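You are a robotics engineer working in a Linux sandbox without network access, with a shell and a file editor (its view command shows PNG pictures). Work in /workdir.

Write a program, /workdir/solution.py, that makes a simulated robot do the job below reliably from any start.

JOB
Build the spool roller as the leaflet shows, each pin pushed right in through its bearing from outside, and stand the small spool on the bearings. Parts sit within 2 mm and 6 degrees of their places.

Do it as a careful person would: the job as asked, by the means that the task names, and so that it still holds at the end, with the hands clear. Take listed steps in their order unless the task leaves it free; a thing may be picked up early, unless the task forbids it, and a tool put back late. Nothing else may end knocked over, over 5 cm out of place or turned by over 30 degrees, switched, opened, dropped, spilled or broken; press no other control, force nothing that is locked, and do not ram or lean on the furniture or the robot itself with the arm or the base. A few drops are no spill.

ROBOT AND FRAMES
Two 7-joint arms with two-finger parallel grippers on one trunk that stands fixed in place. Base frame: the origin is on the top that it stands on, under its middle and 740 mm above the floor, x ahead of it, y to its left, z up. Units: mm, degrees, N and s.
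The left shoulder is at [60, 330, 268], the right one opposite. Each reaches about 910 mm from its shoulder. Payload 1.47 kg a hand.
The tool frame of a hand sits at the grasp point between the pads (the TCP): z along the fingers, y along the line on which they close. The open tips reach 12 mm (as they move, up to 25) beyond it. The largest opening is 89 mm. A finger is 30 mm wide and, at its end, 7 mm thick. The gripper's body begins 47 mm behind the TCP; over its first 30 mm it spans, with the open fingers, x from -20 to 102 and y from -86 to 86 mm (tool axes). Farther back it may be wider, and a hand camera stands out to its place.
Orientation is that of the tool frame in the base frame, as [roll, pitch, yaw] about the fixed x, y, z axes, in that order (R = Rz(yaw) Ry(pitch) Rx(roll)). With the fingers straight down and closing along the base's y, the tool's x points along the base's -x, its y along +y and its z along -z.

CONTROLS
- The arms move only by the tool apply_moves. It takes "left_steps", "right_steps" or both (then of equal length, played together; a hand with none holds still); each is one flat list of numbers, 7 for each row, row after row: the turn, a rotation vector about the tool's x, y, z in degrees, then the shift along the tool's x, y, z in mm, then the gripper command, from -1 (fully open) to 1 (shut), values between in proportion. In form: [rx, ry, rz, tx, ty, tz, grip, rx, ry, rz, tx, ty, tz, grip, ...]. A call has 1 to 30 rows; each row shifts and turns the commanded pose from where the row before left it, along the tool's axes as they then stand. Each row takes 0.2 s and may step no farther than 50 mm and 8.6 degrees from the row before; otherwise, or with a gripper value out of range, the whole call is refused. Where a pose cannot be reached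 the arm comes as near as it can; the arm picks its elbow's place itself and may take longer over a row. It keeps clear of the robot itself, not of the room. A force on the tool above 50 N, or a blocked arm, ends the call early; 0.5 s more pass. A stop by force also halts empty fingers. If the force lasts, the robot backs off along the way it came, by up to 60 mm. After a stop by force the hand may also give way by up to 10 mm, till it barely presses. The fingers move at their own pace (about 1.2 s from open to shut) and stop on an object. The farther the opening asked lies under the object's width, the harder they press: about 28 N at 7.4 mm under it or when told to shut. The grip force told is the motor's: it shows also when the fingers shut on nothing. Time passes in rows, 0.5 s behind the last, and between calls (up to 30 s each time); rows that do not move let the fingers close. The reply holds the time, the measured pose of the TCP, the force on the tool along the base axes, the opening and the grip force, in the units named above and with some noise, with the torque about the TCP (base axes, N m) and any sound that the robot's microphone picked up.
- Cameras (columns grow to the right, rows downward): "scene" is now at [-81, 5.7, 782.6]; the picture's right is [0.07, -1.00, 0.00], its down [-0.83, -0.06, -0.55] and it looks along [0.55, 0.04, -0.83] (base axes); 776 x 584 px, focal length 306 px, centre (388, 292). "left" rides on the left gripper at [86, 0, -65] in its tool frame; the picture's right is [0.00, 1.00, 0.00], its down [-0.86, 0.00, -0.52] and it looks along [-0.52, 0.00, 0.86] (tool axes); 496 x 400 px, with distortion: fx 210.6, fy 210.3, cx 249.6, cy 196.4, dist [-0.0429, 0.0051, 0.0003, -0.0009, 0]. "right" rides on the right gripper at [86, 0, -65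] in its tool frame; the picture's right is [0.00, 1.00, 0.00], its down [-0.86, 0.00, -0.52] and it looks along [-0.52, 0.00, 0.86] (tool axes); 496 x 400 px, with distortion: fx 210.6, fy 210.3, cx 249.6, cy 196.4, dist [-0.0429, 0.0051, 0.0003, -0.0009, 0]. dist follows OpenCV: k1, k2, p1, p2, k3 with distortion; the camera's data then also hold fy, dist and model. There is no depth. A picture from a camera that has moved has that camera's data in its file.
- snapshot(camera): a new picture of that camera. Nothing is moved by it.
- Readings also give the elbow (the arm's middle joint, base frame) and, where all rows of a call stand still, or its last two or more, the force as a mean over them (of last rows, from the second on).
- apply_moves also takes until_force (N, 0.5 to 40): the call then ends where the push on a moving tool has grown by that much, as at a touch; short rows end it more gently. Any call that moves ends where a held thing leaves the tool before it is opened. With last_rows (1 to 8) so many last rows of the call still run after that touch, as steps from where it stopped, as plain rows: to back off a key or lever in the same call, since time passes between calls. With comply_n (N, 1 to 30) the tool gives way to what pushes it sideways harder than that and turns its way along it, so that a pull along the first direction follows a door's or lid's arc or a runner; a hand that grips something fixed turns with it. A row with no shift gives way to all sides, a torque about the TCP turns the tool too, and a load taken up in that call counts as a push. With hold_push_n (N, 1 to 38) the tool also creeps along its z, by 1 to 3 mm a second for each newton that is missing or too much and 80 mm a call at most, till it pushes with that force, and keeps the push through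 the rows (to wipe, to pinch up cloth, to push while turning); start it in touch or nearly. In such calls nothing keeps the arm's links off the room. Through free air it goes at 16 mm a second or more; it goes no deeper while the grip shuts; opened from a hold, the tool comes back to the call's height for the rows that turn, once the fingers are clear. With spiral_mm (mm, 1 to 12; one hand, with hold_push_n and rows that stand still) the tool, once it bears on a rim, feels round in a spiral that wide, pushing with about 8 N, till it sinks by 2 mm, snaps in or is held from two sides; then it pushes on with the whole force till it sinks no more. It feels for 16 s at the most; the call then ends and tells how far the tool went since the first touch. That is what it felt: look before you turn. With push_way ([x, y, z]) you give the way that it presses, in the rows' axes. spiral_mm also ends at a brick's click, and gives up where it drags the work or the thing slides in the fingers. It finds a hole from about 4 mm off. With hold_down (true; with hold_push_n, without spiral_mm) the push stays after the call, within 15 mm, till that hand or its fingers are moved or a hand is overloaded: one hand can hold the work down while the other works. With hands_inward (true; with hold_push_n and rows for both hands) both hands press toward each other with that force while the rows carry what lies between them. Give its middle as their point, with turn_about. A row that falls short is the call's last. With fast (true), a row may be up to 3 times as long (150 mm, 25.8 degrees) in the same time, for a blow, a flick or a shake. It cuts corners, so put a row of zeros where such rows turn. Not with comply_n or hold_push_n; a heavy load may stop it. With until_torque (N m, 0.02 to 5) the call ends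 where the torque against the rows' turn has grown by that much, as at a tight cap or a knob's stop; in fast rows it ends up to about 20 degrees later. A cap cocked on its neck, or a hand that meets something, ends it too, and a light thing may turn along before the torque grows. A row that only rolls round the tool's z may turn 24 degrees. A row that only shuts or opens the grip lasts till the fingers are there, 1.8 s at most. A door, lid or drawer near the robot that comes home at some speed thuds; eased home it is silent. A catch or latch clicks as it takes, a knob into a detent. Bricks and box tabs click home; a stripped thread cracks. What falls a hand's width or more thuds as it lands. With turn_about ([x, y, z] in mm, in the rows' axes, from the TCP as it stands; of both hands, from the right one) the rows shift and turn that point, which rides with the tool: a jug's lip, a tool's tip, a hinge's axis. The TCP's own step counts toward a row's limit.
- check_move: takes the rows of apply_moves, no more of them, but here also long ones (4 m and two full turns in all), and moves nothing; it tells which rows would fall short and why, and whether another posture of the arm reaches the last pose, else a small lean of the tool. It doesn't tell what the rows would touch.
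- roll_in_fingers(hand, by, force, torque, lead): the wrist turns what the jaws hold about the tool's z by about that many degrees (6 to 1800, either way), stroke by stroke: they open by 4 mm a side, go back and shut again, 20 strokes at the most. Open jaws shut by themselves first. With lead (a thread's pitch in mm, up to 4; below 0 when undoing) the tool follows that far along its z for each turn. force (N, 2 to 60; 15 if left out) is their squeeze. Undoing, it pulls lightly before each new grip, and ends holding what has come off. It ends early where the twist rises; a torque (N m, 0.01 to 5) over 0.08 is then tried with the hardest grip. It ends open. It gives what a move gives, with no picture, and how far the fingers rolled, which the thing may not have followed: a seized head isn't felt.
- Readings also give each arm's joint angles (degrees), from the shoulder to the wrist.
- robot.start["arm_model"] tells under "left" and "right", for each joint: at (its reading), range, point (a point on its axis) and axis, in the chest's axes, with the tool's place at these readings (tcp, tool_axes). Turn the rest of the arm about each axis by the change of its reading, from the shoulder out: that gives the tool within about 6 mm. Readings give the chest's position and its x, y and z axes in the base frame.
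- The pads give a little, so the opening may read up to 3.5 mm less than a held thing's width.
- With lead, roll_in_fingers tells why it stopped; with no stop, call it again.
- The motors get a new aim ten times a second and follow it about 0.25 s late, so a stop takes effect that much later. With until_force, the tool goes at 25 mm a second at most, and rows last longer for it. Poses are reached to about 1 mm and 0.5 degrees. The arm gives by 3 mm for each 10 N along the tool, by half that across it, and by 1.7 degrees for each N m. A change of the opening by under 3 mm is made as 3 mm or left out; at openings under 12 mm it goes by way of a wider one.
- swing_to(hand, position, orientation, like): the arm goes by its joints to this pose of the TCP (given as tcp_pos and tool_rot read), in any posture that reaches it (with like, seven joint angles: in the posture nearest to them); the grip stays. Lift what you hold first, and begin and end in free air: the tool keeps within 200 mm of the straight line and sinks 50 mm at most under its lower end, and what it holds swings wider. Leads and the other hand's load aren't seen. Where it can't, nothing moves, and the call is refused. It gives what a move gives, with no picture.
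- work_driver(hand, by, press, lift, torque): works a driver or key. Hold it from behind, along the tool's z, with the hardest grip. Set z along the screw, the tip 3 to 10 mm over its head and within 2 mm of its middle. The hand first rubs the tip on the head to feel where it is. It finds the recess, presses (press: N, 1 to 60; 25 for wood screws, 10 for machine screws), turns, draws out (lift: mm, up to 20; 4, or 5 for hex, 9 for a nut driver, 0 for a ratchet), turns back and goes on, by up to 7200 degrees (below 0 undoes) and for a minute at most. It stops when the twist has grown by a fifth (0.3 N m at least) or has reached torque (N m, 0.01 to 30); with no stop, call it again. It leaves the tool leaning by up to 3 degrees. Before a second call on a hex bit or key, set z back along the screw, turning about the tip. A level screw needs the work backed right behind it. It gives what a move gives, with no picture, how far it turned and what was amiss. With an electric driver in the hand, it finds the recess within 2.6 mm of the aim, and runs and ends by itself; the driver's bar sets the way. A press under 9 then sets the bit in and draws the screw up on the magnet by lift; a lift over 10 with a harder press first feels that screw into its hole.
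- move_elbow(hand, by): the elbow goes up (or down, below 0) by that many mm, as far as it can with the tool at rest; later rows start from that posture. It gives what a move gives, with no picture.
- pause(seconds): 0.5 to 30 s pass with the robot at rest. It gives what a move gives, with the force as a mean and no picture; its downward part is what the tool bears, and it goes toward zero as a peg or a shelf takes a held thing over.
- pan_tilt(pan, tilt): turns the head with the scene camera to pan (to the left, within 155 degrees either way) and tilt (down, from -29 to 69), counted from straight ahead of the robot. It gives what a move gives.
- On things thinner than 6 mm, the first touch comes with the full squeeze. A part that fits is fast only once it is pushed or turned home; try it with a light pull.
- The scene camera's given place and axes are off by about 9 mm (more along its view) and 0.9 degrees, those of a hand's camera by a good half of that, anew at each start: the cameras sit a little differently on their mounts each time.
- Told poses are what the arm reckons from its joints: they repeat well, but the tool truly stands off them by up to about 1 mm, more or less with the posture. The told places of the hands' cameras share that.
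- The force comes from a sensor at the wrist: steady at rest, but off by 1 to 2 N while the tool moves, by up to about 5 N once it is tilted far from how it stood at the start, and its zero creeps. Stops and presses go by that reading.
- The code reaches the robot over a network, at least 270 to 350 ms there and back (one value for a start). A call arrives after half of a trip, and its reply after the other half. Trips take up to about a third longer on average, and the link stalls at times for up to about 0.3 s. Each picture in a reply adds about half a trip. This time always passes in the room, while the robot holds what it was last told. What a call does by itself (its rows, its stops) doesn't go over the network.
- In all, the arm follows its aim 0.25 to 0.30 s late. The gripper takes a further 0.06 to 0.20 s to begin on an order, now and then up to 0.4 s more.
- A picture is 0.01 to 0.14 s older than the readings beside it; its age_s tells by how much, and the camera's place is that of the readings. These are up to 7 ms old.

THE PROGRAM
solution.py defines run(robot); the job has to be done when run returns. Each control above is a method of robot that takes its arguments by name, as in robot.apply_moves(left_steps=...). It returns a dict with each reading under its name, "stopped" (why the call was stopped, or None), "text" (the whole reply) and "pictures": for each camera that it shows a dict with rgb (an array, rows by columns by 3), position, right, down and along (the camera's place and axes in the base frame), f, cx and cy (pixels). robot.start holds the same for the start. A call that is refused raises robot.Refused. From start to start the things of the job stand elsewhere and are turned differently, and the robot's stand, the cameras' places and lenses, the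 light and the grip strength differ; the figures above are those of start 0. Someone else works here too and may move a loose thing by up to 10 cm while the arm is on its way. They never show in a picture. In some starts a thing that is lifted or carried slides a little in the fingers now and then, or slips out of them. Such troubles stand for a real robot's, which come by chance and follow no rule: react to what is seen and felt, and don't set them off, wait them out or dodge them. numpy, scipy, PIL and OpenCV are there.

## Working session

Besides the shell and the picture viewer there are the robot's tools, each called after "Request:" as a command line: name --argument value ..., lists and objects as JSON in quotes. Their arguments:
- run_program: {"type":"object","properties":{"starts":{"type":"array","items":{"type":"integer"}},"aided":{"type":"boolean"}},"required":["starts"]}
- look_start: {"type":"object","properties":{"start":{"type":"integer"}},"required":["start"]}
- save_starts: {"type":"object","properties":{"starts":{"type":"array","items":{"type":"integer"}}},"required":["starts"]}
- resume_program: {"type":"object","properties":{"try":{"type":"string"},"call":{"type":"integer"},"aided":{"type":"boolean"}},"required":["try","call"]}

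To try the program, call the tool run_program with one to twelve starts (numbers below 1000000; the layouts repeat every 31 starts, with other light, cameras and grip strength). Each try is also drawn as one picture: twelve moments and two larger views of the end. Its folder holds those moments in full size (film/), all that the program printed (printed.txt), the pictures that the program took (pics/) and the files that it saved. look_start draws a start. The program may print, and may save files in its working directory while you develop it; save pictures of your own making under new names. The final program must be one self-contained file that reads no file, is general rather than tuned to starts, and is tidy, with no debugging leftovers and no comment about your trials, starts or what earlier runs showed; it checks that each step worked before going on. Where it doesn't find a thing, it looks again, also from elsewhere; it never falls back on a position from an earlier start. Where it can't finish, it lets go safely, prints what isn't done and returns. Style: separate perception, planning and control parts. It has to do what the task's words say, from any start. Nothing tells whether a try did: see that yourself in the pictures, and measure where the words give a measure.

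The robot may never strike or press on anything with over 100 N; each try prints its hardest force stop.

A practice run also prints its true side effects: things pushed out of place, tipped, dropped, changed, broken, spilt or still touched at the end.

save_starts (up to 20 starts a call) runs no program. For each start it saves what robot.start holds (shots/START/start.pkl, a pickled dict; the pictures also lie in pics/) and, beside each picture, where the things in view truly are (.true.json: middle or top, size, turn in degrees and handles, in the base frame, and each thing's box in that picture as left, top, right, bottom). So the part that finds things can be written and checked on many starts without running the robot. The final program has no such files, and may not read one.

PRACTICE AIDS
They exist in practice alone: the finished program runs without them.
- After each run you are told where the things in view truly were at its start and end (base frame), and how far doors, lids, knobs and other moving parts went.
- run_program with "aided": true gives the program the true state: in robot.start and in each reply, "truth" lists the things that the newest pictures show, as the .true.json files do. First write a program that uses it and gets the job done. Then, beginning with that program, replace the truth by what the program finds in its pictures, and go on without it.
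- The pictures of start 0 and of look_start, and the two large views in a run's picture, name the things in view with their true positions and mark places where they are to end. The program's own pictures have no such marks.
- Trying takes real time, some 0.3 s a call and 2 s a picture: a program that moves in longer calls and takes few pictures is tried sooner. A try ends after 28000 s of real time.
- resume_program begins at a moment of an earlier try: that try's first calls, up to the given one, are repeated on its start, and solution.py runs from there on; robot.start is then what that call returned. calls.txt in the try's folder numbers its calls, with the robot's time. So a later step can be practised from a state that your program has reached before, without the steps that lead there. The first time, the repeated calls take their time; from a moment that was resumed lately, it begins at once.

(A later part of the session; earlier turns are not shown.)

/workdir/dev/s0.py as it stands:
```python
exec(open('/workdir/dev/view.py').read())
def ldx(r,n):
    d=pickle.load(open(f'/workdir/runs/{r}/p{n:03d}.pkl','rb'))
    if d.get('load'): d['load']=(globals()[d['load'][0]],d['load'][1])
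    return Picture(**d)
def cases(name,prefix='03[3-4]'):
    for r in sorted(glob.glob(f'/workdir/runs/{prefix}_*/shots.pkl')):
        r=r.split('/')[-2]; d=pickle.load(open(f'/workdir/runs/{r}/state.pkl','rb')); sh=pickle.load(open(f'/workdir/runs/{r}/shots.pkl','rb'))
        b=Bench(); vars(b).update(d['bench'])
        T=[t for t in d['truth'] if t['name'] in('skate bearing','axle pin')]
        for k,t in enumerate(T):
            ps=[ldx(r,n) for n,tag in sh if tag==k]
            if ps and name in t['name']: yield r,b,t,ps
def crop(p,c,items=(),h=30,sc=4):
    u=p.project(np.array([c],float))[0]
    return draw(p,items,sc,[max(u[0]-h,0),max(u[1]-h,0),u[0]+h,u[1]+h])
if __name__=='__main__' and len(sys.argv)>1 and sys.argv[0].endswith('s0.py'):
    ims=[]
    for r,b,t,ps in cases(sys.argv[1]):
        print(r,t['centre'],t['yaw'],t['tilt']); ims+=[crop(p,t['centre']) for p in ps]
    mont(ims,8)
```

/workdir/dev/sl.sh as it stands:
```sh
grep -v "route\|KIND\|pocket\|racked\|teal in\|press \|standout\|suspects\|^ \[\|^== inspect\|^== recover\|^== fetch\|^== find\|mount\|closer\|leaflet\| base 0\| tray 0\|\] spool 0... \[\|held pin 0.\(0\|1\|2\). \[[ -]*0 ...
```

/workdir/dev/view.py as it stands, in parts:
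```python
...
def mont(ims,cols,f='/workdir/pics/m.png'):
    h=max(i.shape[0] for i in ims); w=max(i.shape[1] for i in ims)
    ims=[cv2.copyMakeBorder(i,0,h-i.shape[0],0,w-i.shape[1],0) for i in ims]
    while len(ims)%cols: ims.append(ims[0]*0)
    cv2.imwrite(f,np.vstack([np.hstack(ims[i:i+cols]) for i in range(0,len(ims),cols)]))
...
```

View /workdir/pics/m.png

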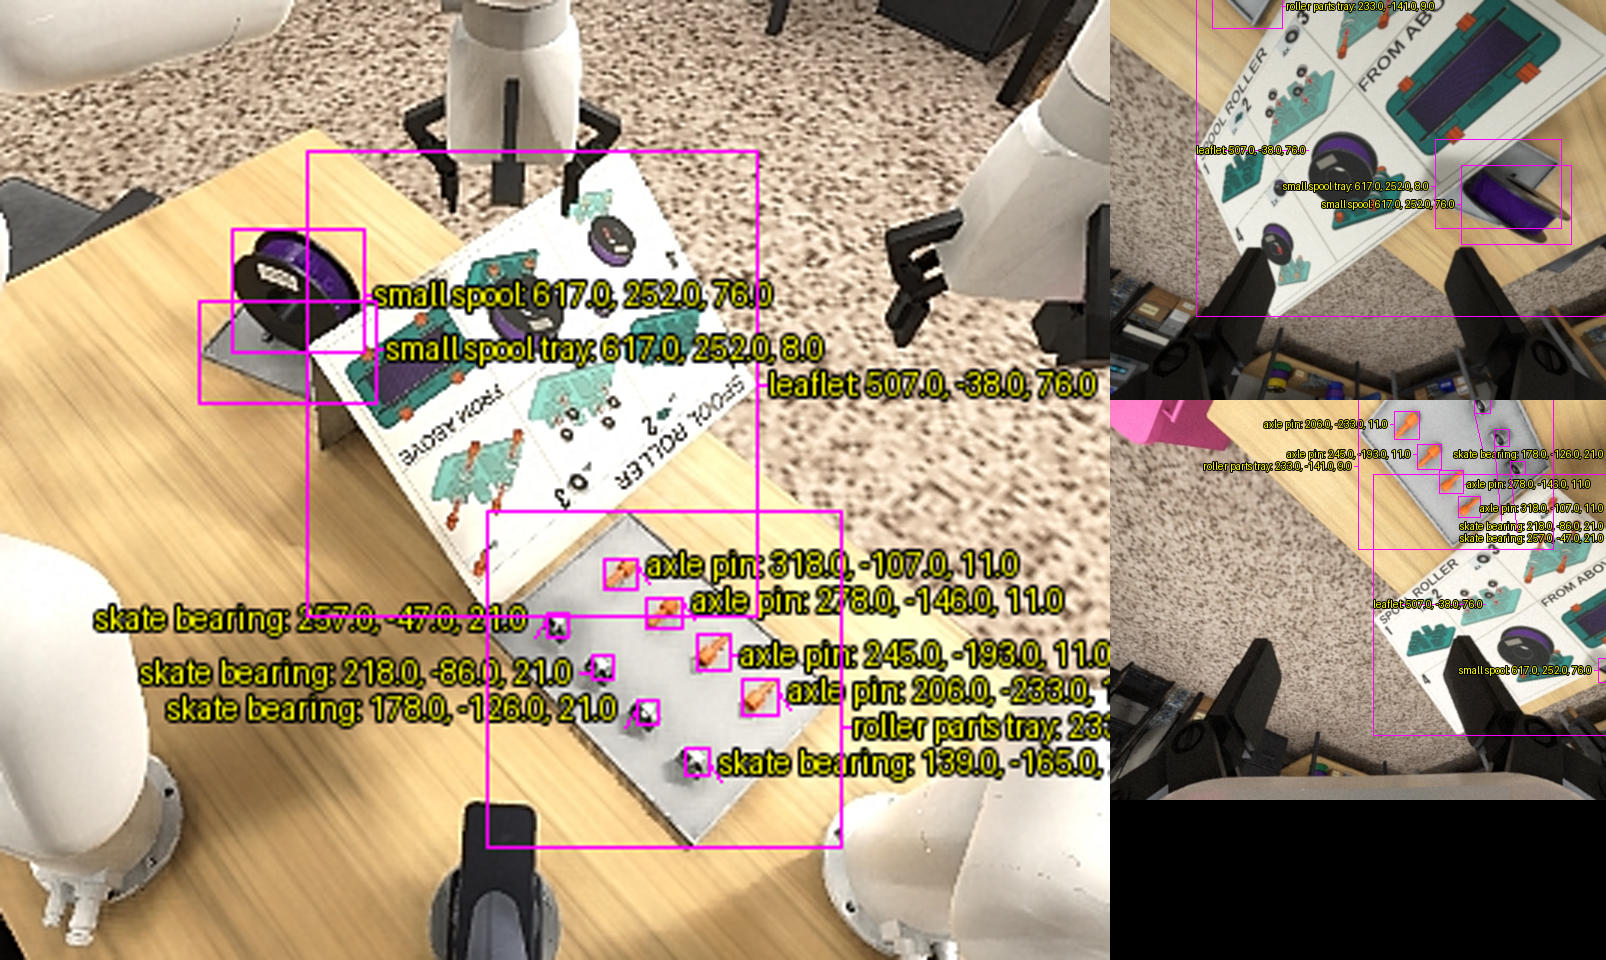

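Request:
run_program --starts '[31,35,36,40,59,60,61,80,84,86,87,88]'

```text
start 31: the program ran to its end; ended at 695 s after 403 calls; force stops 0; side effects: none; picture: runs/039_start31/film.png
truly, at the start (base frame, mm): roller base middle [445.0, 103.0, 22.0], turned 48.0 degrees; skate bearing middle [144.0, -148.0, 21.0], turned 51.0 degrees; axle pin middle [217.0, -208.0, 11.0], turned 51.0 degrees; skate bearing middle [179.0, -104.0, 21.0], turned 51.0 degrees; axle pin middle [253.0, -164.0, 11.0], turned 51.0 degrees; skate bearing middle [214.0, -61.0, 21.0], turned 51.0 degrees; axle pin middle [280.0, -114.0, 11.0], turned 51.0 degrees; skate bearing middle [250.0, -17.0, 21.0], turned 51.0 degrees; axle pin middle [316.0, -71.0, 11.0], turned 51.0 degrees; small spool middle [659.0, 259.0, 76.0], turned 21.0 degrees; leaflet middle [223.0, 274.0, 133.0], turned 51.0 degrees; roller parts tray middle [235.0, -114.0, 9.0], turned 51.0 degrees
truly, at the end (base frame, mm): roller base middle [445.0, 52.0, 22.0], turned 15.0 degrees; axle pin middle [399.0, 69.0, 26.0], turned 15.0 degrees; skate bearing middle [489.0, 42.0, 25.0], turned -165.0 degrees; axle pin middle [414.0, 14.0, 26.0], turned -165.0 degrees; axle pin middle [491.0, 35.0, 26.0], turned 15.0 degrees; skate bearing middle [412.0, 22.0, 26.0], turned 15.0 degrees; axle pin middle [476.0, 89.0, 26.0], turned -165.0 degrees; small spool middle [445.0, 51.0, 96.0], turned 15.0 degrees; small spool tray middle [657.0, 259.0, 8.0], turned 21.0 degrees; leaflet middle [223.0, 274.0, 133.0], turned 51.0 degrees

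start 35: the program ran to its end; ended at 990 s after 534 calls; force stops 0; side effects: none; picture: runs/039_start35/film.png
truly, at the start (base frame, mm): roller base middle [494.0, 28.0, 22.0], turned 119.0 degrees; skate bearing middle [401.0, -303.0, 21.0], turned 93.0 degrees; axle pin middle [496.0, -299.0, 11.0], turned 93.0 degrees; skate bearing middle [399.0, -248.0, 21.0], turned 93.0 degrees; axle pin middle [493.0, -243.0, 11.0], turned 93.0 degrees; skate bearing middle [396.0, -192.0, 21.0], turned 93.0 degrees; axle pin middle [481.0, -187.0, 11.0], turned 93.0 degrees; skate bearing middle [393.0, -136.0, 21.0], turned 93.0 degrees; axle pin middle [478.0, -131.0, 11.0], turned 93.0 degrees; small spool middle [500.0, 346.0, 76.0], turned 64.0 degrees; leaflet middle [189.0, 26.0, 133.0], turned 83.0 degrees; roller parts tray middle [447.0, -217.0, 9.0], turned 93.0 degrees; small spool tray middle [500.0, 346.0, 8.0], turned 64.0 degrees
truly, at the end (base frame, mm): roller base middle [496.0, 39.0, 22.0], turned -179.0 degrees; skate bearing middle [535.0, 61.0, 26.0], turned -179.0 degrees; axle pin middle [456.0, 10.0, 26.0], turned -179.0 degrees; skate bearing middle [536.0, 19.0, 26.0], turned -179.0 degrees; axle pin middle [536.0, 12.0, 26.0], turned -179.0 degrees; skate bearing middle [455.0, 59.0, 26.0], turned -179.0 degrees; axle pin middle [455.0, 67.0, 26.0], turned -179.0 degrees; skate bearing middle [456.0, 18.0, 26.0], turned 1.0 degrees; axle pin middle [535.0, 68.0, 26.0], turned -179.0 degrees; small spool middle [496.0, 39.0, 96.0], turned 1.0 degrees; small spool tray middle [501.0, 346.0, 8.0], turned 64.0 degrees; roller parts tray middle [447.0, -217.0, 9.0], turned 93.0 degrees
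[call 83]    stop 83 stopped in row 5 (right hand): the held thing left the tool; the commanded pose is now the measured one
[call 83] Setback: the right hand did not get there: stopped in row 5 (right hand): the held thing left the tool; the commanded pose is now 
[call 123] Setback: the fingers shut to 0 mm on the bearing.

start 36: the program ran to its end; ended at 826 s after 469 calls; force stops 0; side effects: none; picture: runs/039_start36/film.png
truly, at the start (base frame, mm): roller base middle [472.0, -70.0, 22.0], turned 87.0 degrees; skate bearing middle [400.0, -406.0, 21.0], turned 90.0 degrees; axle pin middle [495.0, -406.0, 11.0], turned 90.0 degrees; skate bearing middle [399.0, -350.0, 21.0], turned 90.0 degrees; axle pin middle [494.0, -350.0, 11.0], turned 90.0 degrees; skate bearing middle [399.0, -294.0, 21.0], turned 90.0 degrees; axle pin middle [484.0, -294.0, 11.0], turned 90.0 degrees; skate bearing middle [398.0, -238.0, 21.0], turned 90.0 degrees; axle pin middle [483.0, -238.0, 11.0], turned 90.0 degrees; small spool middle [474.0, 215.0, 76.0], turned 54.0 degrees; leaflet middle [181.0, -31.0, 133.0], turned 90.0 degrees; roller parts tray middle [449.0, -322.0, 9.0], turned 90.0 degrees; small spool tray middle [474.0, 215.0, 8.0], turned 54.0 degrees
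truly, at the end (base frame, mm): roller base middle [526.0, -97.0, 22.0], turned -179.0 degrees; skate bearing middle [487.0, -119.0, 25.0], turned -179.0 degrees; axle pin middle [566.0, -69.0, 26.0], turned 1.0 degrees; skate bearing middle [486.0, -77.0, 25.0], turned -180.0 degrees; axle pin middle [486.0, -69.0, 26.0], turned 1.0 degrees; skate bearing middle [567.0, -117.0, 26.0], turned -179.0 degrees; axle pin middle [487.0, -126.0, 26.0], turned 1.0 degrees; skate bearing middle [566.0, -76.0, 25.0], turned -180.0 degrees; axle pin middle [567.0, -125.0, 26.0], turned 1.0 degrees; small spool middle [526.0, -98.0, 96.0], turned 1.0 degrees; small spool tray middle [474.0, 215.0, 8.0], turned 54.0 degrees; roller parts tray middle [448.0, -322.0, 9.0], turned 90.0 degrees

start 40: the program ran to its end; ended at 765 s after 430 calls; force stops 0; side effects: none; picture: runs/039_start40/film.png
truly, at the start (base frame, mm): roller base middle [411.0, 70.0, 22.0], turned 68.0 degrees; skate bearing middle [144.0, -151.0, 21.0], turned 38.0 degrees; axle pin middle [203.0, -226.0, 11.0], turned 38.0 degrees; skate bearing middle [188.0, -117.0, 21.0], turned 38.0 degrees; axle pin middle [247.0, -192.0, 11.0], turned 38.0 degrees; skate bearing middle [232.0, -82.0, 21.0], turned 38.0 degrees; axle pin middle [284.0, -149.0, 11.0], turned 38.0 degrees; skate bearing middle [276.0, -48.0, 21.0], turned 38.0 degrees; axle pin middle [329.0, -115.0, 11.0], turned 38.0 degrees; small spool middle [661.0, 231.0, 76.0], turned 35.0 degrees; leaflet middle [274.0, 238.0, 133.0], turned 78.0 degrees; roller parts tray middle [241.0, -139.0, 9.0], turned 38.0 degrees
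truly, at the end (base frame, mm): roller base middle [442.0, 22.0, 22.0], turned 1.0 degrees; skate bearing middle [481.0, 44.0, 25.0], turned -179.0 degrees; axle pin middle [401.0, 50.0, 26.0], turned 1.0 degrees; skate bearing middle [482.0, 3.0, 26.0], turned -179.0 degrees; axle pin middle [481.0, 51.0, 26.0], turned 1.0 degrees; skate bearing middle [401.0, 43.0, 26.0], turned 1.0 degrees; axle pin middle [402.0, -7.0, 26.0], turned 1.0 degrees; skate bearing middle [402.0, 1.0, 25.0], turned 2.0 degrees; axle pin middle [482.0, -5.0, 26.0], turned 1.0 degrees; small spool middle [442.0, 22.0, 96.0], turned 1.0 degrees; leaflet middle [274.0, 238.0, 133.0], turned 78.0 degrees; small spool tray middle [659.0, 232.0, 8.0], turned 35.0 degrees
[call 221] Setback: the pin is not where it was.

start 59: the program ran to its end; ended at 1521 s after 846 calls; force stops 0; side effects: sr bearing2 is still touched; picture: runs/039_start59/film.png
truly, at the start (base frame, mm): roller base middle [499.0, 85.0, 22.0], turned 99.0 degrees; skate bearing middle [415.0, -269.0, 21.0], turned 90.0 degrees; axle pin middle [510.0, -269.0, 11.0], turned 90.0 degrees; skate bearing middle [415.0, -213.0, 21.0], turned 90.0 degrees; axle pin middle [510.0, -213.0, 11.0], turned 90.0 degrees; skate bearing middle [415.0, -157.0, 21.0], turned 90.0 degrees; axle pin middle [500.0, -157.0, 11.0], turned 90.0 degrees; skate bearing middle [415.0, -101.0, 21.0], turned 90.0 degrees; axle pin middle [500.0, -101.0, 11.0], turned 90.0 degrees; small spool middle [479.0, 386.0, 76.0], turned 85.0 degrees; leaflet middle [246.0, 64.0, 133.0], turned 89.0 degrees; roller parts tray middle [465.0, -185.0, 9.0], turned 90.0 degrees; small spool tray middle [479.0, 386.0,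 8.0], turned 85.0 degrees
truly, at the end (base frame, mm): roller base middle [499.0, 61.0, 22.0], turned -180.0 degrees; skate bearing middle [415.0, -269.0, 21.0], turned 90.0 degrees; axle pin middle [510.0, -269.0, 11.0], turned 90.0 degrees; skate bearing middle [415.0, -213.0, 21.0], turned 90.0 degrees; axle pin middle [510.0, -213.0, 11.0], turned 90.0 degrees; skate bearing middle [483.0, -30.0, 68.0], turned -94.0 degrees; axle pin middle [500.0, -157.0, 11.0], turned 90.0 degrees; skate bearing middle [459.0, 40.0, 25.0], turned 0.0 degrees; axle pin middle [500.0, -101.0, 11.0], turned 90.0 degrees; small spool middle [479.0, 386.0, 76.0], turned 85.0 degrees; roller parts tray middle [465.0, -185.0, 9.0], turned 90.0 degrees; leaflet middle [263.0, 67.0, 133.0], turned 91.0 degrees; small spool tray middle [479.0, 386.0, 8.0], turned 85.0 degrees
truly, parts that move: office chair seat turns from 0 (shut) to 90 (open) degrees: 0 at the start, 0 to 0 on the way, 0 at the end
[call 85]    stop 85 stopped (right hand): the held thing left the tool; the commanded pose is now the measured one
[call 85]    heard 85 heard: thud
[call 85] Setback: the right arm did not swing through: stopped (right hand): the held thing left the tool; the commanded pose is now the me
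[call 124]    stop 124 stopped in row 5 (right hand): the held thing left the tool; the commanded pose is now the measured one
[call 124] Setback: the right hand did not get there: stopped in row 5 (right hand): the held thing left the tool; the commanded pose is now 
[call 725] Setback: a bearing is not found.
[call 785]    stop 785 stopped (right hand): the held thing left the tool; the commanded pose is now the measured one
[call 785]    heard 785 heard: thud
[call 785] Setback: the right arm did not swing through: stopped (right hand): the held thing left the tool; the commanded pose is now the me
[call 825] Setback: the right arm finds no way to where it is needed.
[call 827] Setback: the right arm finds no way to where it is needed.
[call 828] Setback: the right arm finds no way to where it is needed.
[call 829] Setback: the right arm finds no way to where it is needed.
[call 830] Setback: the right arm finds no way to where it is needed.
[call 831] Setback: the right arm finds no way to where it is needed.
[call 832] Setback: the right arm finds no way to where it is needed.
[call 833] Setback: the right arm finds no way to where it is needed.
[call 834] Setback: the right arm finds no way to where it is needed.
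[call 835] Setback: the right arm finds no way to where it is needed.
[call 836] Setback: the right arm finds no way to where it is needed.
[call 837] Setback: the right arm finds no way to where it is needed.
[call 838] Setback: the right arm finds no way to where it is needed.
[call 839] Setback: the right arm finds no way to where it is needed.
[call 840] Setback: the right arm finds no way to where it is needed.
[call 841] Setback: the right arm finds no way to where it is needed.
[call 842] Setback: the right arm finds no way to where it is needed.
[call 842] Not done: too much went wrong. 3 bearings, 4 pins and the spool are not in place.
[call 843] Setback: the right arm finds no way to where it is needed.
[call 844] Setback: the right arm finds no way to where it is needed.
[call 845] Setback: the right arm finds no way to where it is needed.

start 60: the program ran to its end; ended at 733 s after 418 calls; force stops 0; side effects: none; picture: runs/039_start60/film.png
truly, at the start (base frame, mm): roller base middle [410.0, 66.0, 22.0], turned 31.0 degrees; skate bearing middle [155.0, -138.0, 21.0], turned 38.0 degrees; axle pin middle [213.0, -213.0, 11.0], turned 38.0 degrees; skate bearing middle [199.0, -104.0, 21.0], turned 38.0 degrees; axle pin middle [257.0, -178.0, 11.0], turned 38.0 degrees; skate bearing middle [243.0, -69.0, 21.0], turned 38.0 degrees; axle pin middle [295.0, -136.0, 11.0], turned 38.0 degrees; skate bearing middle [287.0, -34.0, 21.0], turned 38.0 degrees; axle pin middle [339.0, -101.0, 11.0], turned 38.0 degrees; small spool middle [617.0, 227.0, 76.0], turned 18.0 degrees; leaflet middle [237.0, 235.0, 133.0], turned 59.0 degrees; small spool tray middle [617.0, 227.0, 8.0], turned 18.0 degrees; roller parts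 tray middle [252.0, -126.0, 9.0], turned 38.0 degrees
truly, at the end (base frame, mm): roller base middle [439.0, 47.0, 22.0], turned -1.0 degrees; skate bearing middle [479.0, 67.0, 26.0], turned 179.0 degrees; axle pin middle [399.0, 76.0, 26.0], turned -1.0 degrees; skate bearing middle [479.0, 25.0, 26.0], turned 179.0 degrees; axle pin middle [399.0, 19.0, 26.0], turned 179.0 degrees; skate bearing middle [400.0, 69.0, 26.0], turned -1.0 degrees; axle pin middle [479.0, 18.0, 26.0], turned -1.0 degrees; skate bearing middle [399.0, 26.0, 26.0], turned 0.0 degrees; axle pin middle [480.0, 75.0, 26.0], turned 179.0 degrees; small spool middle [439.0, 47.0, 96.0], turned -1.0 degrees; leaflet middle [237.0, 235.0, 133.0], turned 59.0 degrees; small spool tray middle [617.0, 227.0, 8.0], turned 18.0 degrees
[call 143]    stop 143 stopped in row 5 (left hand): the held thing left the tool; the commanded pose is now the measured one
[call 143] Setback: the left hand did not get there: stopped in row 5 (left hand): the held thing left the tool; the commanded pose is now th
[call 402] Setback: the spool does not come down onto the bearings.

start 61: the program ran to its end; ended at 970 s after 546 calls; force stops 0; side effects: none; picture: runs/039_start61/film.png
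truly, at the start (base frame, mm): roller base middle [488.0, -36.0, 22.0], turned 102.0 degrees; skate bearing middle [420.0, -391.0, 21.0], turned 95.0 degrees; axle pin middle [515.0, -383.0, 11.0], turned 95.0 degrees; skate bearing middle [415.0, -335.0, 21.0], turned 95.0 degrees; axle pin middle [510.0, -327.0, 11.0], turned 95.0 degrees; skate bearing middle [411.0, -279.0, 21.0], turned 95.0 degrees; axle pin middle [496.0, -272.0, 11.0], turned 95.0 degrees; skate bearing middle [406.0, -224.0, 21.0], turned 95.0 degrees; axle pin middle [491.0, -217.0, 11.0], turned 95.0 degrees; small spool middle [458.0, 224.0, 76.0], turned 55.0 degrees; roller parts tray middle [463.0, -303.0, 9.0], turned 95.0 degrees; small spool tray middle [458.0, 224.0, 8.0], turned 55.0 degrees; leaflet middle [201.0, -14.0, 133.0], turned 91.0 degrees
truly, at the end (base frame, mm): roller base middle [548.0, -53.0, 22.0], turned 0.0 degrees; skate bearing middle [508.0, -74.0, 26.0], turned 0.0 degrees; axle pin middle [588.0, -24.0, 26.0], turned -179.0 degrees; skate bearing middle [508.0, -32.0, 25.0], turned 0.0 degrees; axle pin middle [508.0, -25.0, 26.0], turned 0.0 degrees; skate bearing middle [588.0, -73.0, 26.0], turned -179.0 degrees; axle pin middle [508.0, -81.0, 26.0], turned 0.0 degrees; skate bearing middle [588.0, -31.0, 26.0], turned -179.0 degrees; axle pin middle [588.0, -81.0, 26.0], turned 1.0 degrees; small spool middle [548.0, -53.0, 96.0], turned 1.0 degrees; roller parts tray middle [463.0, -303.0, 9.0], turned 95.0 degrees; small spool tray middle [458.0, 224.0, 8.0], turned 55.0 degrees; leaflet middle [201.0, -14.0, 133.0], turned 91.0 degrees
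[call 175]    stop 175 stopped in row 2 (right hand): the held thing left the tool; the commanded pose is now the measured one
[call 175] Setback: the right hand did not get there: stopped in row 2 (right hand): the held thing left the tool; the commanded pose is now 
[call 201] Setback: the fingers are not on the pin.
[call 442] Setback: the pin is not where it was.

start 80: the program ran to its end; ended at 728 s after 397 calls; force stops 0; side effects: none; picture: runs/039_start80/film.png
truly, at the start (base frame, mm): roller base middle [490.0, 68.0, 22.0], turned 78.0 degrees; skate bearing middle [397.0, -284.0, 21.0], turned 86.0 degrees; axle pin middle [492.0, -291.0, 11.0], turned 86.0 degrees; skate bearing middle [401.0, -229.0, 21.0], turned 86.0 degrees; axle pin middle [495.0, -235.0, 11.0], turned 86.0 degrees; skate bearing middle [404.0, -173.0, 21.0], turned 86.0 degrees; axle pin middle [489.0, -178.0, 11.0], turned 86.0 degrees; skate bearing middle [408.0, -117.0, 21.0], turned 86.0 degrees; axle pin middle [493.0, -122.0, 11.0], turned 86.0 degrees; small spool middle [487.0, 324.0, 76.0], turned 65.0 degrees; leaflet middle [183.0, 38.0, 133.0], turned 96.0 degrees; roller parts tray middle [452.0, -204.0, 9.0], turned 86.0 degrees; small spool tray middle [487.0, 324.0, 8.0], turned 65.0 degrees
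truly, at the end (base frame, mm): roller base middle [507.0, 80.0, 22.0], turned 134.0 degrees; skate bearing middle [550.0, 65.0, 25.0], turned 133.0 degrees; axle pin middle [459.0, 89.0, 26.0], turned 134.0 degrees; skate bearing middle [520.0, 36.0, 26.0], turned 134.0 degrees; axle pin middle [515.0, 31.0, 26.0], turned 134.0 degrees; skate bearing middle [494.0, 123.0, 26.0], turned -46.0 degrees; axle pin middle [500.0, 128.0, 26.0], turned 134.0 degrees; axle pin middle [555.0, 70.0, 26.0], turned 134.0 degrees; small spool middle [507.0, 80.0, 96.0], turned -46.0 degrees; small spool tray middle [487.0, 325.0, 8.0], turned 66.0 degrees; roller parts tray middle [452.0, -204.0, 9.0], turned 86.0 degrees

start 84: the program ran to its end; ended at 881 s after 500 calls; force stops 0; side effects: none; picture: runs/039_start84/film.png
truly, at the start (base frame, mm): roller base middle [445.0, -80.0, 22.0], turned 97.0 degrees; skate bearing middle [399.0, -407.0, 21.0], turned 90.0 degrees; axle pin middle [494.0, -407.0, 11.0], turned 90.0 degrees; skate bearing middle [399.0, -351.0, 21.0], turned 90.0 degrees; axle pin middle [494.0, -351.0, 11.0], turned 90.0 degrees; skate bearing middle [399.0, -295.0, 21.0], turned 90.0 degrees; axle pin middle [484.0, -295.0, 11.0], turned 90.0 degrees; skate bearing middle [400.0, -239.0, 21.0], turned 90.0 degrees; axle pin middle [485.0, -239.0, 11.0], turned 90.0 degrees; small spool middle [481.0, 257.0, 76.0], turned 68.0 degrees; leaflet middle [179.0, -23.0, 133.0], turned 92.0 degrees; roller parts tray middle [449.0, -323.0, 9.0], turned 90.0 degrees; small spool tray middle [481.0, 257.0, 8.0], turned 68.0 degrees
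truly, at the end (base frame, mm): roller base middle [514.0, -100.0, 22.0], turned 2.0 degrees; skate bearing middle [474.0, -123.0, 25.0], turned 2.0 degrees; axle pin middle [553.0, -71.0, 26.0], turned 2.0 degrees; skate bearing middle [473.0, -81.0, 25.0], turned -178.0 degrees; axle pin middle [473.0, -73.0, 26.0], turned 2.0 degrees; skate bearing middle [554.0, -120.0, 26.0], turned -179.0 degrees; axle pin middle [474.0, -131.0, 26.0], turned 2.0 degrees; skate bearing middle [553.0, -78.0, 26.0], turned -178.0 degrees; axle pin middle [555.0, -128.0, 26.0], turned 2.0 degrees; small spool middle [514.0, -100.0, 96.0], turned 2.0 degrees; small spool tray middle [482.0, 258.0, 8.0], turned 68.0 degrees; roller parts tray middle [449.0, -323.0, 9.0], turned 90.0 degrees
[call 118]    stop 118 stopped (right hand): the held thing left the tool; the commanded pose is now the measured one
[call 118]    heard 118 heard: thud
[call 118] Setback: the right arm did not swing through: stopped (right hand): the held thing left the tool; the commanded pose is now the me

start 86: the program ran to its end; ended at 1013 s after 558 calls; force stops 1, the hardest at 50 N; side effects: none; picture: runs/039_start86/film.png
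truly, at the start (base frame, mm): roller base middle [470.0, -21.0, 22.0], turned 73.0 degrees; skate bearing middle [407.0, -392.0, 21.0], turned 91.0 degrees; axle pin middle [502.0, -389.0, 11.0], turned 91.0 degrees; skate bearing middle [406.0, -336.0, 21.0], turned 91.0 degrees; axle pin middle [501.0, -333.0, 11.0], turned 91.0 degrees; skate bearing middle [404.0, -280.0, 21.0], turned 91.0 degrees; axle pin middle [489.0, -278.0, 11.0], turned 91.0 degrees; skate bearing middle [403.0, -224.0, 21.0], turned 91.0 degrees; axle pin middle [488.0, -222.0, 11.0], turned 91.0 degrees; small spool middle [447.0, 247.0, 76.0], turned 96.0 degrees; leaflet middle [202.0, -24.0, 133.0], turned 98.0 degrees; roller parts tray middle [455.0, -306.0, 9.0], turned 91.0 degrees; small spool tray middle [447.0, 247.0, 8.0], turned 96.0 degrees
truly, at the end (base frame, mm): roller base middle [470.0, -79.0, 22.0], turned -178.0 degrees; skate bearing middle [430.0, -101.0, 26.0], turned 2.0 degrees; axle pin middle [509.0, -50.0, 26.0], turned 2.0 degrees; axle pin middle [429.0, -52.0, 26.0], turned 1.0 degrees; skate bearing middle [510.0, -99.0, 26.0], turned -179.0 degrees; axle pin middle [431.0, -108.0, 26.0], turned 2.0 degrees; skate bearing middle [509.0, -57.0, 25.0], turned -178.0 degrees; axle pin middle [511.0, -107.0, 26.0], turned 2.0 degrees; small spool middle [470.0, -78.0, 96.0], turned 1.0 degrees; roller parts tray middle [455.0, -306.0, 9.0], turned 91.0 degrees; small spool tray middle [447.0, 247.0, 8.0], turned 96.0 degrees
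[call 165] Setback: the pin is not where it was.
[call 202] Setback: the fingers shut to 15 mm on the pin.
[call 242] Setback: the fingers shut to 15 mm on the pin.
[call 454]    stop 454 stopped in row 3 (left hand): the force on the tool passed its limit at 50 N (the readings are from after the stop); the commanded

start 87: the program ran to its end; ended at 845 s after 472 calls; force stops 0; side effects: none; picture: runs/039_start87/film.png
truly, at the start (base frame, mm): roller base middle [517.0, 155.0, 22.0], turned 97.0 degrees; skate bearing middle [401.0, -197.0, 21.0], turned 86.0 degrees; axle pin middle [495.0, -204.0, 11.0], turned 86.0 degrees; skate bearing middle [405.0, -141.0, 21.0], turned 86.0 degrees; axle pin middle [499.0, -148.0, 11.0], turned 86.0 degrees; skate bearing middle [408.0, -85.0, 21.0], turned 86.0 degrees; axle pin middle [493.0, -91.0, 11.0], turned 86.0 degrees; skate bearing middle [412.0, -30.0, 21.0], turned 86.0 degrees; axle pin middle [497.0, -35.0, 11.0], turned 86.0 degrees; small spool middle [478.0, 419.0, 76.0], turned 114.0 degrees; leaflet middle [229.0, 141.0, 133.0], turned 92.0 degrees; roller parts tray middle [456.0, -117.0, 9.0], turned 86.0 degrees; small spool tray middle [478.0, 419.0, 8.0], turned 114.0 degrees
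truly, at the end (base frame, mm): roller base middle [532.0, 143.0, 22.0], turned 137.0 degrees; skate bearing middle [576.0, 130.0, 26.0], turned 137.0 degrees; axle pin middle [484.0, 150.0, 26.0], turned 137.0 degrees; axle pin middle [542.0, 95.0, 26.0], turned 137.0 degrees; skate bearing middle [518.0, 186.0, 26.0], turned -44.0 degrees; axle pin middle [523.0, 191.0, 26.0], turned 137.0 degrees; axle pin middle [581.0, 136.0, 26.0], turned 137.0 degrees; small spool middle [532.0, 143.0, 96.0], turned -43.0 degrees; small spool tray middle [479.0, 419.0, 8.0], turned 114.0 degrees; roller parts tray middle [456.0, -116.0, 9.0], turned 86.0 degrees
[call 118]    stop 118 stopped in row 5 (right hand): the held thing left the tool; the commanded pose is now the measured one
[call 118] Setback: the right hand did not get there: stopped in row 5 (right hand): the held thing left the tool; the commanded pose is now

start 88: the program ran to its end; ended at 794 s after 441 calls; force stops 0; side effects: none; picture: runs/039_start88/film.png
truly, at the start (base frame, mm): roller base middle [515.0, 77.0, 22.0], turned 101.0 degrees; skate bearing middle [419.0, -306.0, 21.0], turned 94.0 degrees; axle pin middle [514.0, -300.0, 11.0], turned 94.0 degrees; skate bearing middle [415.0, -250.0, 21.0], turned 94.0 degrees; axle pin middle [510.0, -244.0, 11.0], turned 94.0 degrees; skate bearing middle [411.0, -194.0, 21.0], turned 94.0 degrees; axle pin middle [496.0, -189.0, 11.0], turned 94.0 degrees; skate bearing middle [408.0, -139.0, 21.0], turned 94.0 degrees; axle pin middle [492.0, -133.0, 11.0], turned 94.0 degrees; small spool middle [457.0, 369.0, 76.0], turned 64.0 degrees; leaflet middle [209.0, 75.0, 133.0], turned 88.0 degrees; roller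 parts tray middle [463.0, -219.0, 9.0], turned 94.0 degrees; small spool tray middle [457.0, 369.0, 8.0], turned 64.0 degrees
truly, at the end (base frame, mm): roller base middle [517.0, 58.0, 22.0], turned -179.0 degrees; skate bearing middle [556.0, 79.0, 26.0], turned -179.0 degrees; axle pin middle [477.0, 28.0, 26.0], turned -179.0 degrees; axle pin middle [558.0, 30.0, 26.0], turned -179.0 degrees; axle pin middle [476.0, 86.0, 26.0], turned -179.0 degrees; skate bearing middle [477.0, 35.0, 25.0], turned 1.0 degrees; axle pin middle [556.0, 87.0, 26.0], turned -179.0 degrees; small spool middle [517.0, 58.0, 96.0], turned 1.0 degrees; small spool tray middle [457.0, 369.0, 8.0], turned 64.0 degrees; roller parts tray middle [464.0, -219.0, 9.0], turned 94.0 degrees
```

```bash
cd /workdir && sh dev/sl.sh 039_start59 | head -120; tail -60 runs/039_start59/log.txt | cut -c1-220
```

```text
== survey [] t 0.0 call 0
 [p7] work pose -inf 29.89 [498.6 60.77 0. 0. 0. 0. ]
== move_base [[81.4158805958329]] t 48.1 call 23
 [p8] grasp [ 0.04 0.88 -0.33 0.14 -0.32 -0.05] 62.10 [0.5 0.4 0.2]
== fit_bearing [(-1, -1)] t 84.0 call 42
 [p11] bearing 0.76 [-0.31 1.46 0. 0. 0. 0.72]
 [p11] grasp [ 0.19 0.12 0.1 0.1 -0. -0.1 ] 6.70 [0.1 0.4 0.5]
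 [p13] bearing in 0.00 [-0.24 -0.16 6.17 0.16 0.3 0.15]
== fit_bearing [(-1, 1)] t 129.3 call 71
 [p16] bearing 0.75 [-0.22 0.54 0. 0. 0. 1.14]
 [p16] grasp [-0.2 -0.36 0.4 -0.1 0.2 0.12] 7.00 [0.2 0.4 0.9]
 stop 85 stopped (right hand): the held thing left the tool; the commanded pose is now the measured one
 heard 85 heard: thud
Setback: the right arm did not swing through: stopped (right hand): the held thing left the tool; the commanded pose is now the measured one.
== fit_bearing [(-1, 1)] t 168.0 call 93
 [p23] stray 0.59 0.75
 measured [ 450.8 -158.8 15. 0.5 0. ] truth []
 [p23] holds 276 72.00 right [ 0. 0. 26.5 180. 0. 0. ] 7.00 True 0.00 15.00
 [p24] grasp [ 1.05 -0.58 0.2 0.1 0. 0.07] 7.00 [0.1 0.2 0.9]
 stop 124 stopped in row 5 (right hand): the held thing left the tool; the commanded pose is now the measured one
Setback: the right hand did not get there: stopped in row 5 (right hand): the held thing left the tool; the commanded pose is now the measured one.
== fit_bearing [(-1, 1)] t 238.3 call 134
 [p31] stray 0.49 0.43
 measured None truth []
 [p35] stray 0.27 0.30
 measured None truth []
 [p39] stray 0.26 0.38
 measured None truth []
 [p43] stray 0.22 0.36
 measured None truth []
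 [p47] stray 0.25 0.44
 measured None truth []
 [p51] stray 0.32 0.38
 measured None truth []
 [p55] stray 0.28 0.44
 measured None truth []
 [p59] stray 0.24 0.36
 measured None truth []
 [p63] stray 0.18 0.43
 measured None truth []
 [p67] stray 0.30 0.44
 measured None truth []
 [p70] stray 0.16 0.29
 measured None truth []
 [p74] stray 0.16 0.41
 measured None truth []
 [p78] stray 0.15 0.28
 measured None truth []
 [p82] stray 0.28 0.42
 measured None truth []
 [p86] stray 0.14 0.41
 measured None truth []
 [p90] stray 0.23 0.44
 measured None truth []
 [p93] stray 0.16 0.30
 measured None truth []
 [p96] stray 0.18 0.40
 measured None truth []
 [p100] stray 0.13 0.25
 measured None truth []
 [p103] stray 0.21 0.33
 measured None truth []
 [p106] stray 0.28 0.37
 measured None truth []
 [p110] stray 0.16 0.35
 measured None truth []
 [p114] stray 0.19 0.45
 measured None truth []
 [p119] stray 0.16 0.47
 measured None truth []
 [p122] stray 0.11 0.31
 measured None truth []
 [p125] stray 0.08 0.31
 measured None truth []
 [p129] stray 0.15 0.46
 measured None truth []
 [p134] stray 0.21 0.31
 measured None truth []
 [p138] stray 0.22 0.23
 measured None truth []
 [p142] stray 0.20 0.33
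 measured None truth []
 [p146] stray 0.17 0.36
 measured None truth []
Setback: a bearing is not found.
== fit_bearing [(-1, 1)] t 1300.7 call 735
 [p153] stray 0.26 0.36
 measured None truth []
 [p157] stray 0.61 0.76
 measured [ 450.3 -159.2 15. -175.7 0. ] truth []
 [p157] holds 261 72.00 right [ 0. 0. 26.5 180. 0. 0. ] 7.00 True 0.00 15.00
 [p158] grasp [-0.04 -0.32 -0.3 -0.1 0.3 -0.2 ] 7.00 [-0.2 0.1 0.8]
 stop 785 stopped (right hand): the held thing left the tool; the commanded pose is now the measured one
 heard 785 heard: thud
Setback: the right arm did not swing through: stopped (right hand): the held thing left the tool; the commanded pose is now the measured one.
== fit_bearing [(-1, 1)] t 1400.4 call 793
 [p165] stray 1.00 0.79
 measured [483.7 -30.1 3.5 0. 90. ] truth []
 [p165] holds 702 52.00 right [ 0. 21.2 0. 15.7 119.27 -119.27] 22.00 False 0.00 30.00
 [p166] grasp [-0.04 0.47 -1.3 0.4 0. 0. ] 22.10 [-0.3 0.6 0.8]
== put_down [] t 1457.8 call 825
Setback: the right arm finds no way to where it is needed.
== put_down [] t 1462.0 call 827
Setback: the right arm finds no way to where it is needed.
== put_down [] t 1465.2 call 828
Setback: the right arm finds no way to where it is needed.
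== put_down [] t 1468.2 call 829
Setback: the right arm finds no way to where it is needed.
== put_down [] t 1471.3 call 830
Setback: the right arm finds no way to where it is needed.
== put_down [] t 1474.4 call 831
Setback: the right arm finds no way to where it is needed.
== put_down [] t 1477.5 call 832
Setback: the right arm finds no way to where it is needed.
== put_down [] t 1480.6 call 833
Setback: the right arm finds no way to where it is needed.
== put_down [] t 1483.7 call 834
Setback: the right arm finds no way to where it is needed.
== put_down [] t 1486.8 call 835
Setback: the right arm finds no way to where it is needed.
Setback: the right arm finds no way to where it is needed.
== recover [] t 1457.8 call 825
== put_down [] t 1462.0 call 827
Setback: the right arm finds no way to where it is needed.
== recover [] t 1462.0 call 827
== put_down [] t 1465.2 call 828
Setback: the right arm finds no way to where it is needed.
== recover [] t 1465.2 call 828
== put_down [] t 1468.2 call 829
Setback: the right arm finds no way to where it is needed.
== recover [] t 1468.2 call 829
== put_down [] t 1471.3 call 830
Setback: the right arm finds no way to where it is needed.
== recover [] t 1471.3 call 830
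== put_down [] t 1474.4 call 831
Setback: the right arm finds no way to where it is needed.
== recover [] t 1474.4 call 831
== put_down [] t 1477.5 call 832
Setback: the right arm finds no way to where it is needed.
== recover [] t 1477.5 call 832
== put_down [] t 1480.6 call 833
Setback: the right arm finds no way to where it is needed.
== recover [] t 1480.6 call 833
== put_down [] t 1483.7 call 834
Setback: the right arm finds no way to where it is needed.
== recover [] t 1483.7 call 834
== put_down [] t 1486.8 call 835
Setback: the right arm finds no way to where it is needed.
== recover [] t 1486.8 call 835
== put_down [] t 1489.8 call 836
Setback: the right arm finds no way to where it is needed.
== recover [] t 1489.8 call 836
== put_down [] t 1492.9 call 837
Setback: the right arm finds no way to where it is needed.
== recover [] t 1492.9 call 837
== put_down [] t 1496.0 call 838
Setback: the right arm finds no way to where it is needed.
== recover [] t 1496.0 call 838
== put_down [] t 1499.1 call 839
Setback: the right arm finds no way to where it is needed.
== recover [] t 1499.1 call 839
== put_down [] t 1502.2 call 840
Setback: the right arm finds no way to where it is needed.
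== recover [] t 1502.2 call 840
== put_down [] t 1505.3 call 841
Setback: the right arm finds no way to where it is needed.
== recover [] t 1505.3 call 841
== put_down [] t 1508.4 call 842
Setback: the right arm finds no way to where it is needed.
Not done: too much went wrong. 3 bearings, 4 pins and the spool are not in place.
== recover [] t 1508.4 call 842
== put_down [] t 1511.5 call 843
Setback: the right arm finds no way to where it is needed.
== recover [] t 1511.5 call 843
== put_down [] t 1514.5 call 844
Setback: the right arm finds no way to where it is needed.
== recover [] t 1514.5 call 844
== put_down [] t 1517.6 call 845
Setback: the right arm finds no way to where it is needed.
== recover [] t 1517.6 call 845
```

View /workdir/runs/039_start59/film.png

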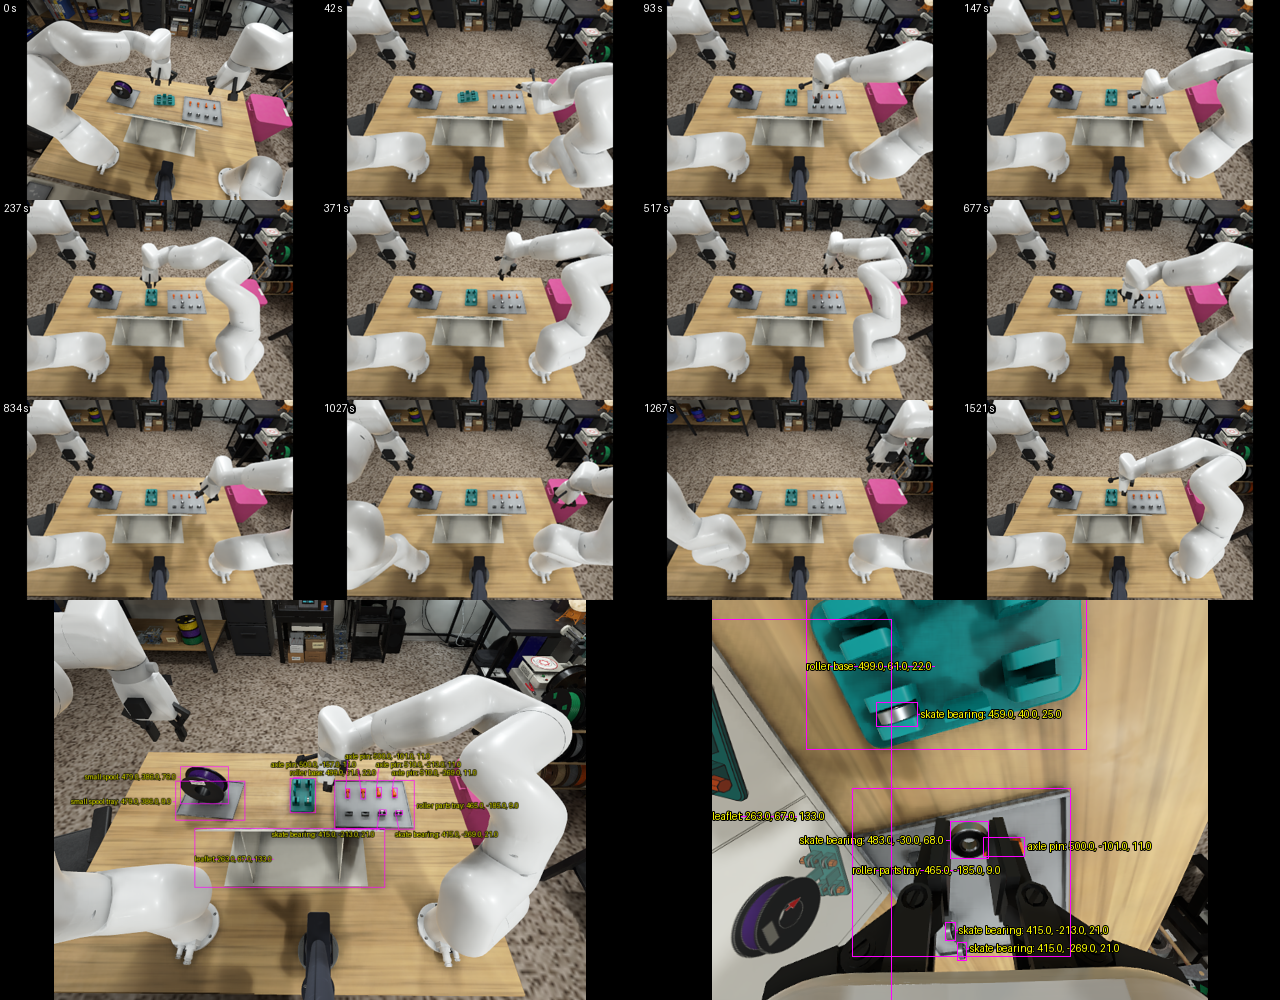

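```bash
cd /workdir && grep -n "^   \[p2[6-9]\]\|^   \[p3[0-2]\]" runs/039_start59/log.txt | cut -c1-200; grep -n -A8 "p28\] suspects" runs/039_start59/log.txt; cat > /tmp/a.py <<'EOF'
exec(open('/workdir/dev/s0.py').read().split("if __name__")[0])
ims=[crop(ldx('039_start59',n),(450.5,-159,15),h=45,sc=4) for n in (21,22,23,29,30,31,155,156,157)]
mont(ims,3)
EOF
python /tmp/a.py
```

```text
150:   [p26] BASE_KIND 0.87 0.96 [498.08  61.04   1.03  -0.17   0.21  -0.08]
151:   [p26] teal in slot (-1, -1) 0.15 1.00
152:   [p26] teal in slot (-1, 1) 1.00 1.00
153:   [p26] teal in slot (1, -1) 1.00 1.00
154:   [p26] teal in slot (1, 1) 1.00 1.00
155:   [p26] teal in slot (-1, -1) 0.00 1.00
156:   [p26] teal in slot (-1, 1) 1.00 1.00
157:   [p26] teal in slot (1, -1) 1.00 1.00
158:   [p26] teal in slot (1, 1) 1.00 1.00
161:   [p26] route right [ 476.12 -183.98  200.    180.     -0.18   -0.  ] [ 19.45  -3.6   -0.1  125.8   -0.02  57.8   19.48] [0 0]
162:   [p27] TRAY_KIND 0.99 0.97 [ 465.95 -184.19    0.42   -0.01   -0.21   89.89]
163:   [p27] pocket 0.57
164:   [p27] pocket 0.59
165:   [p27] pocket 0.27
166:   [p27] pocket 0.28
167:   [p27] racked pin 0.88 0.76 [ 0.19 -0.13  0.    0.    0.   -0.2 ]
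168:   [p27] racked pin 0.85 0.88 [ 0.29  0.07  0.    0.    0.   -0.16]
169:   [p27] racked pin 0.87 0.91 [-0.37 -0.28  0.    0.    0.   -0.38]
170:   [p27] racked pin 0.89 0.78 [-0.44 -0.2   0.    0.    0.   -0.52]
173:   [p27] route right [ 421.2 -158.7  150.   180.     0.     0. ] [ 25.44  -7.12  -0.05 138.54  -0.02  48.58  25.4 ] [0 0]
174:   [p28] suspects [[   0.26  552.47  -61.71   13.  ]
187:   [p28] route right [ 472.65 -153.46   85.    180.      0.      0.  ] [ 23.14   8.92   0.04 132.11  -0.03  38.97  23.2 ] [ 0 40]
188:   [p29] route right [ 442.65 -136.14   85.     90.    155.88    0.  ] [ 26.83   5.72   0.05 136.36  -0.03  37.92 -93.11] [40 40]
189:   [p30] route right [ 442.65 -170.78   85.     90.   -155.88   -0.  ] [ 22.52   3.36   0.08 139.39  -0.03  37.26 142.62] [40 40]
190:   [p31] stray 0.49 0.43 [ 453.2  -158.46   10.7     3.08  -68.89] [ 453.09 -158.65   10.41    2.17  -69.91]
192:   [p31] route right [ 456.41 -188.24  150.    115.7   137.89    0.  ] [ 19.79  -3.21  -0.1  134.3   -0.02  48.9  -80.3 ] [40  0]
193:   [p32] suspects [[   0.26  552.47  -61.71   13.  ]
216:   [p32] route right [537.01 -40.3   85.   115.7  137.89   0.  ] [ 31.27  26.51   0.01 106.13  -0.02  47.36 -68.71] [ 0 40]
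174:   [p28] suspects [[   0.26  552.47  -61.71   13.  ]
175- [   0.27  553.69 -304.76   13.  ]
176- [   0.26  549.3    10.56   13.  ]
177- [   0.26  544.69  -61.08   13.  ]
178- [   0.28  545.79 -305.7    13.  ]
179- [   0.26  535.41   10.89   13.  ]
180- [   0.26  516.96 -206.53   13.  ]
181- [   0.32  515.7  -261.4    13.  ]
182- [   0.48  452.65 -153.46   13.  ]
```

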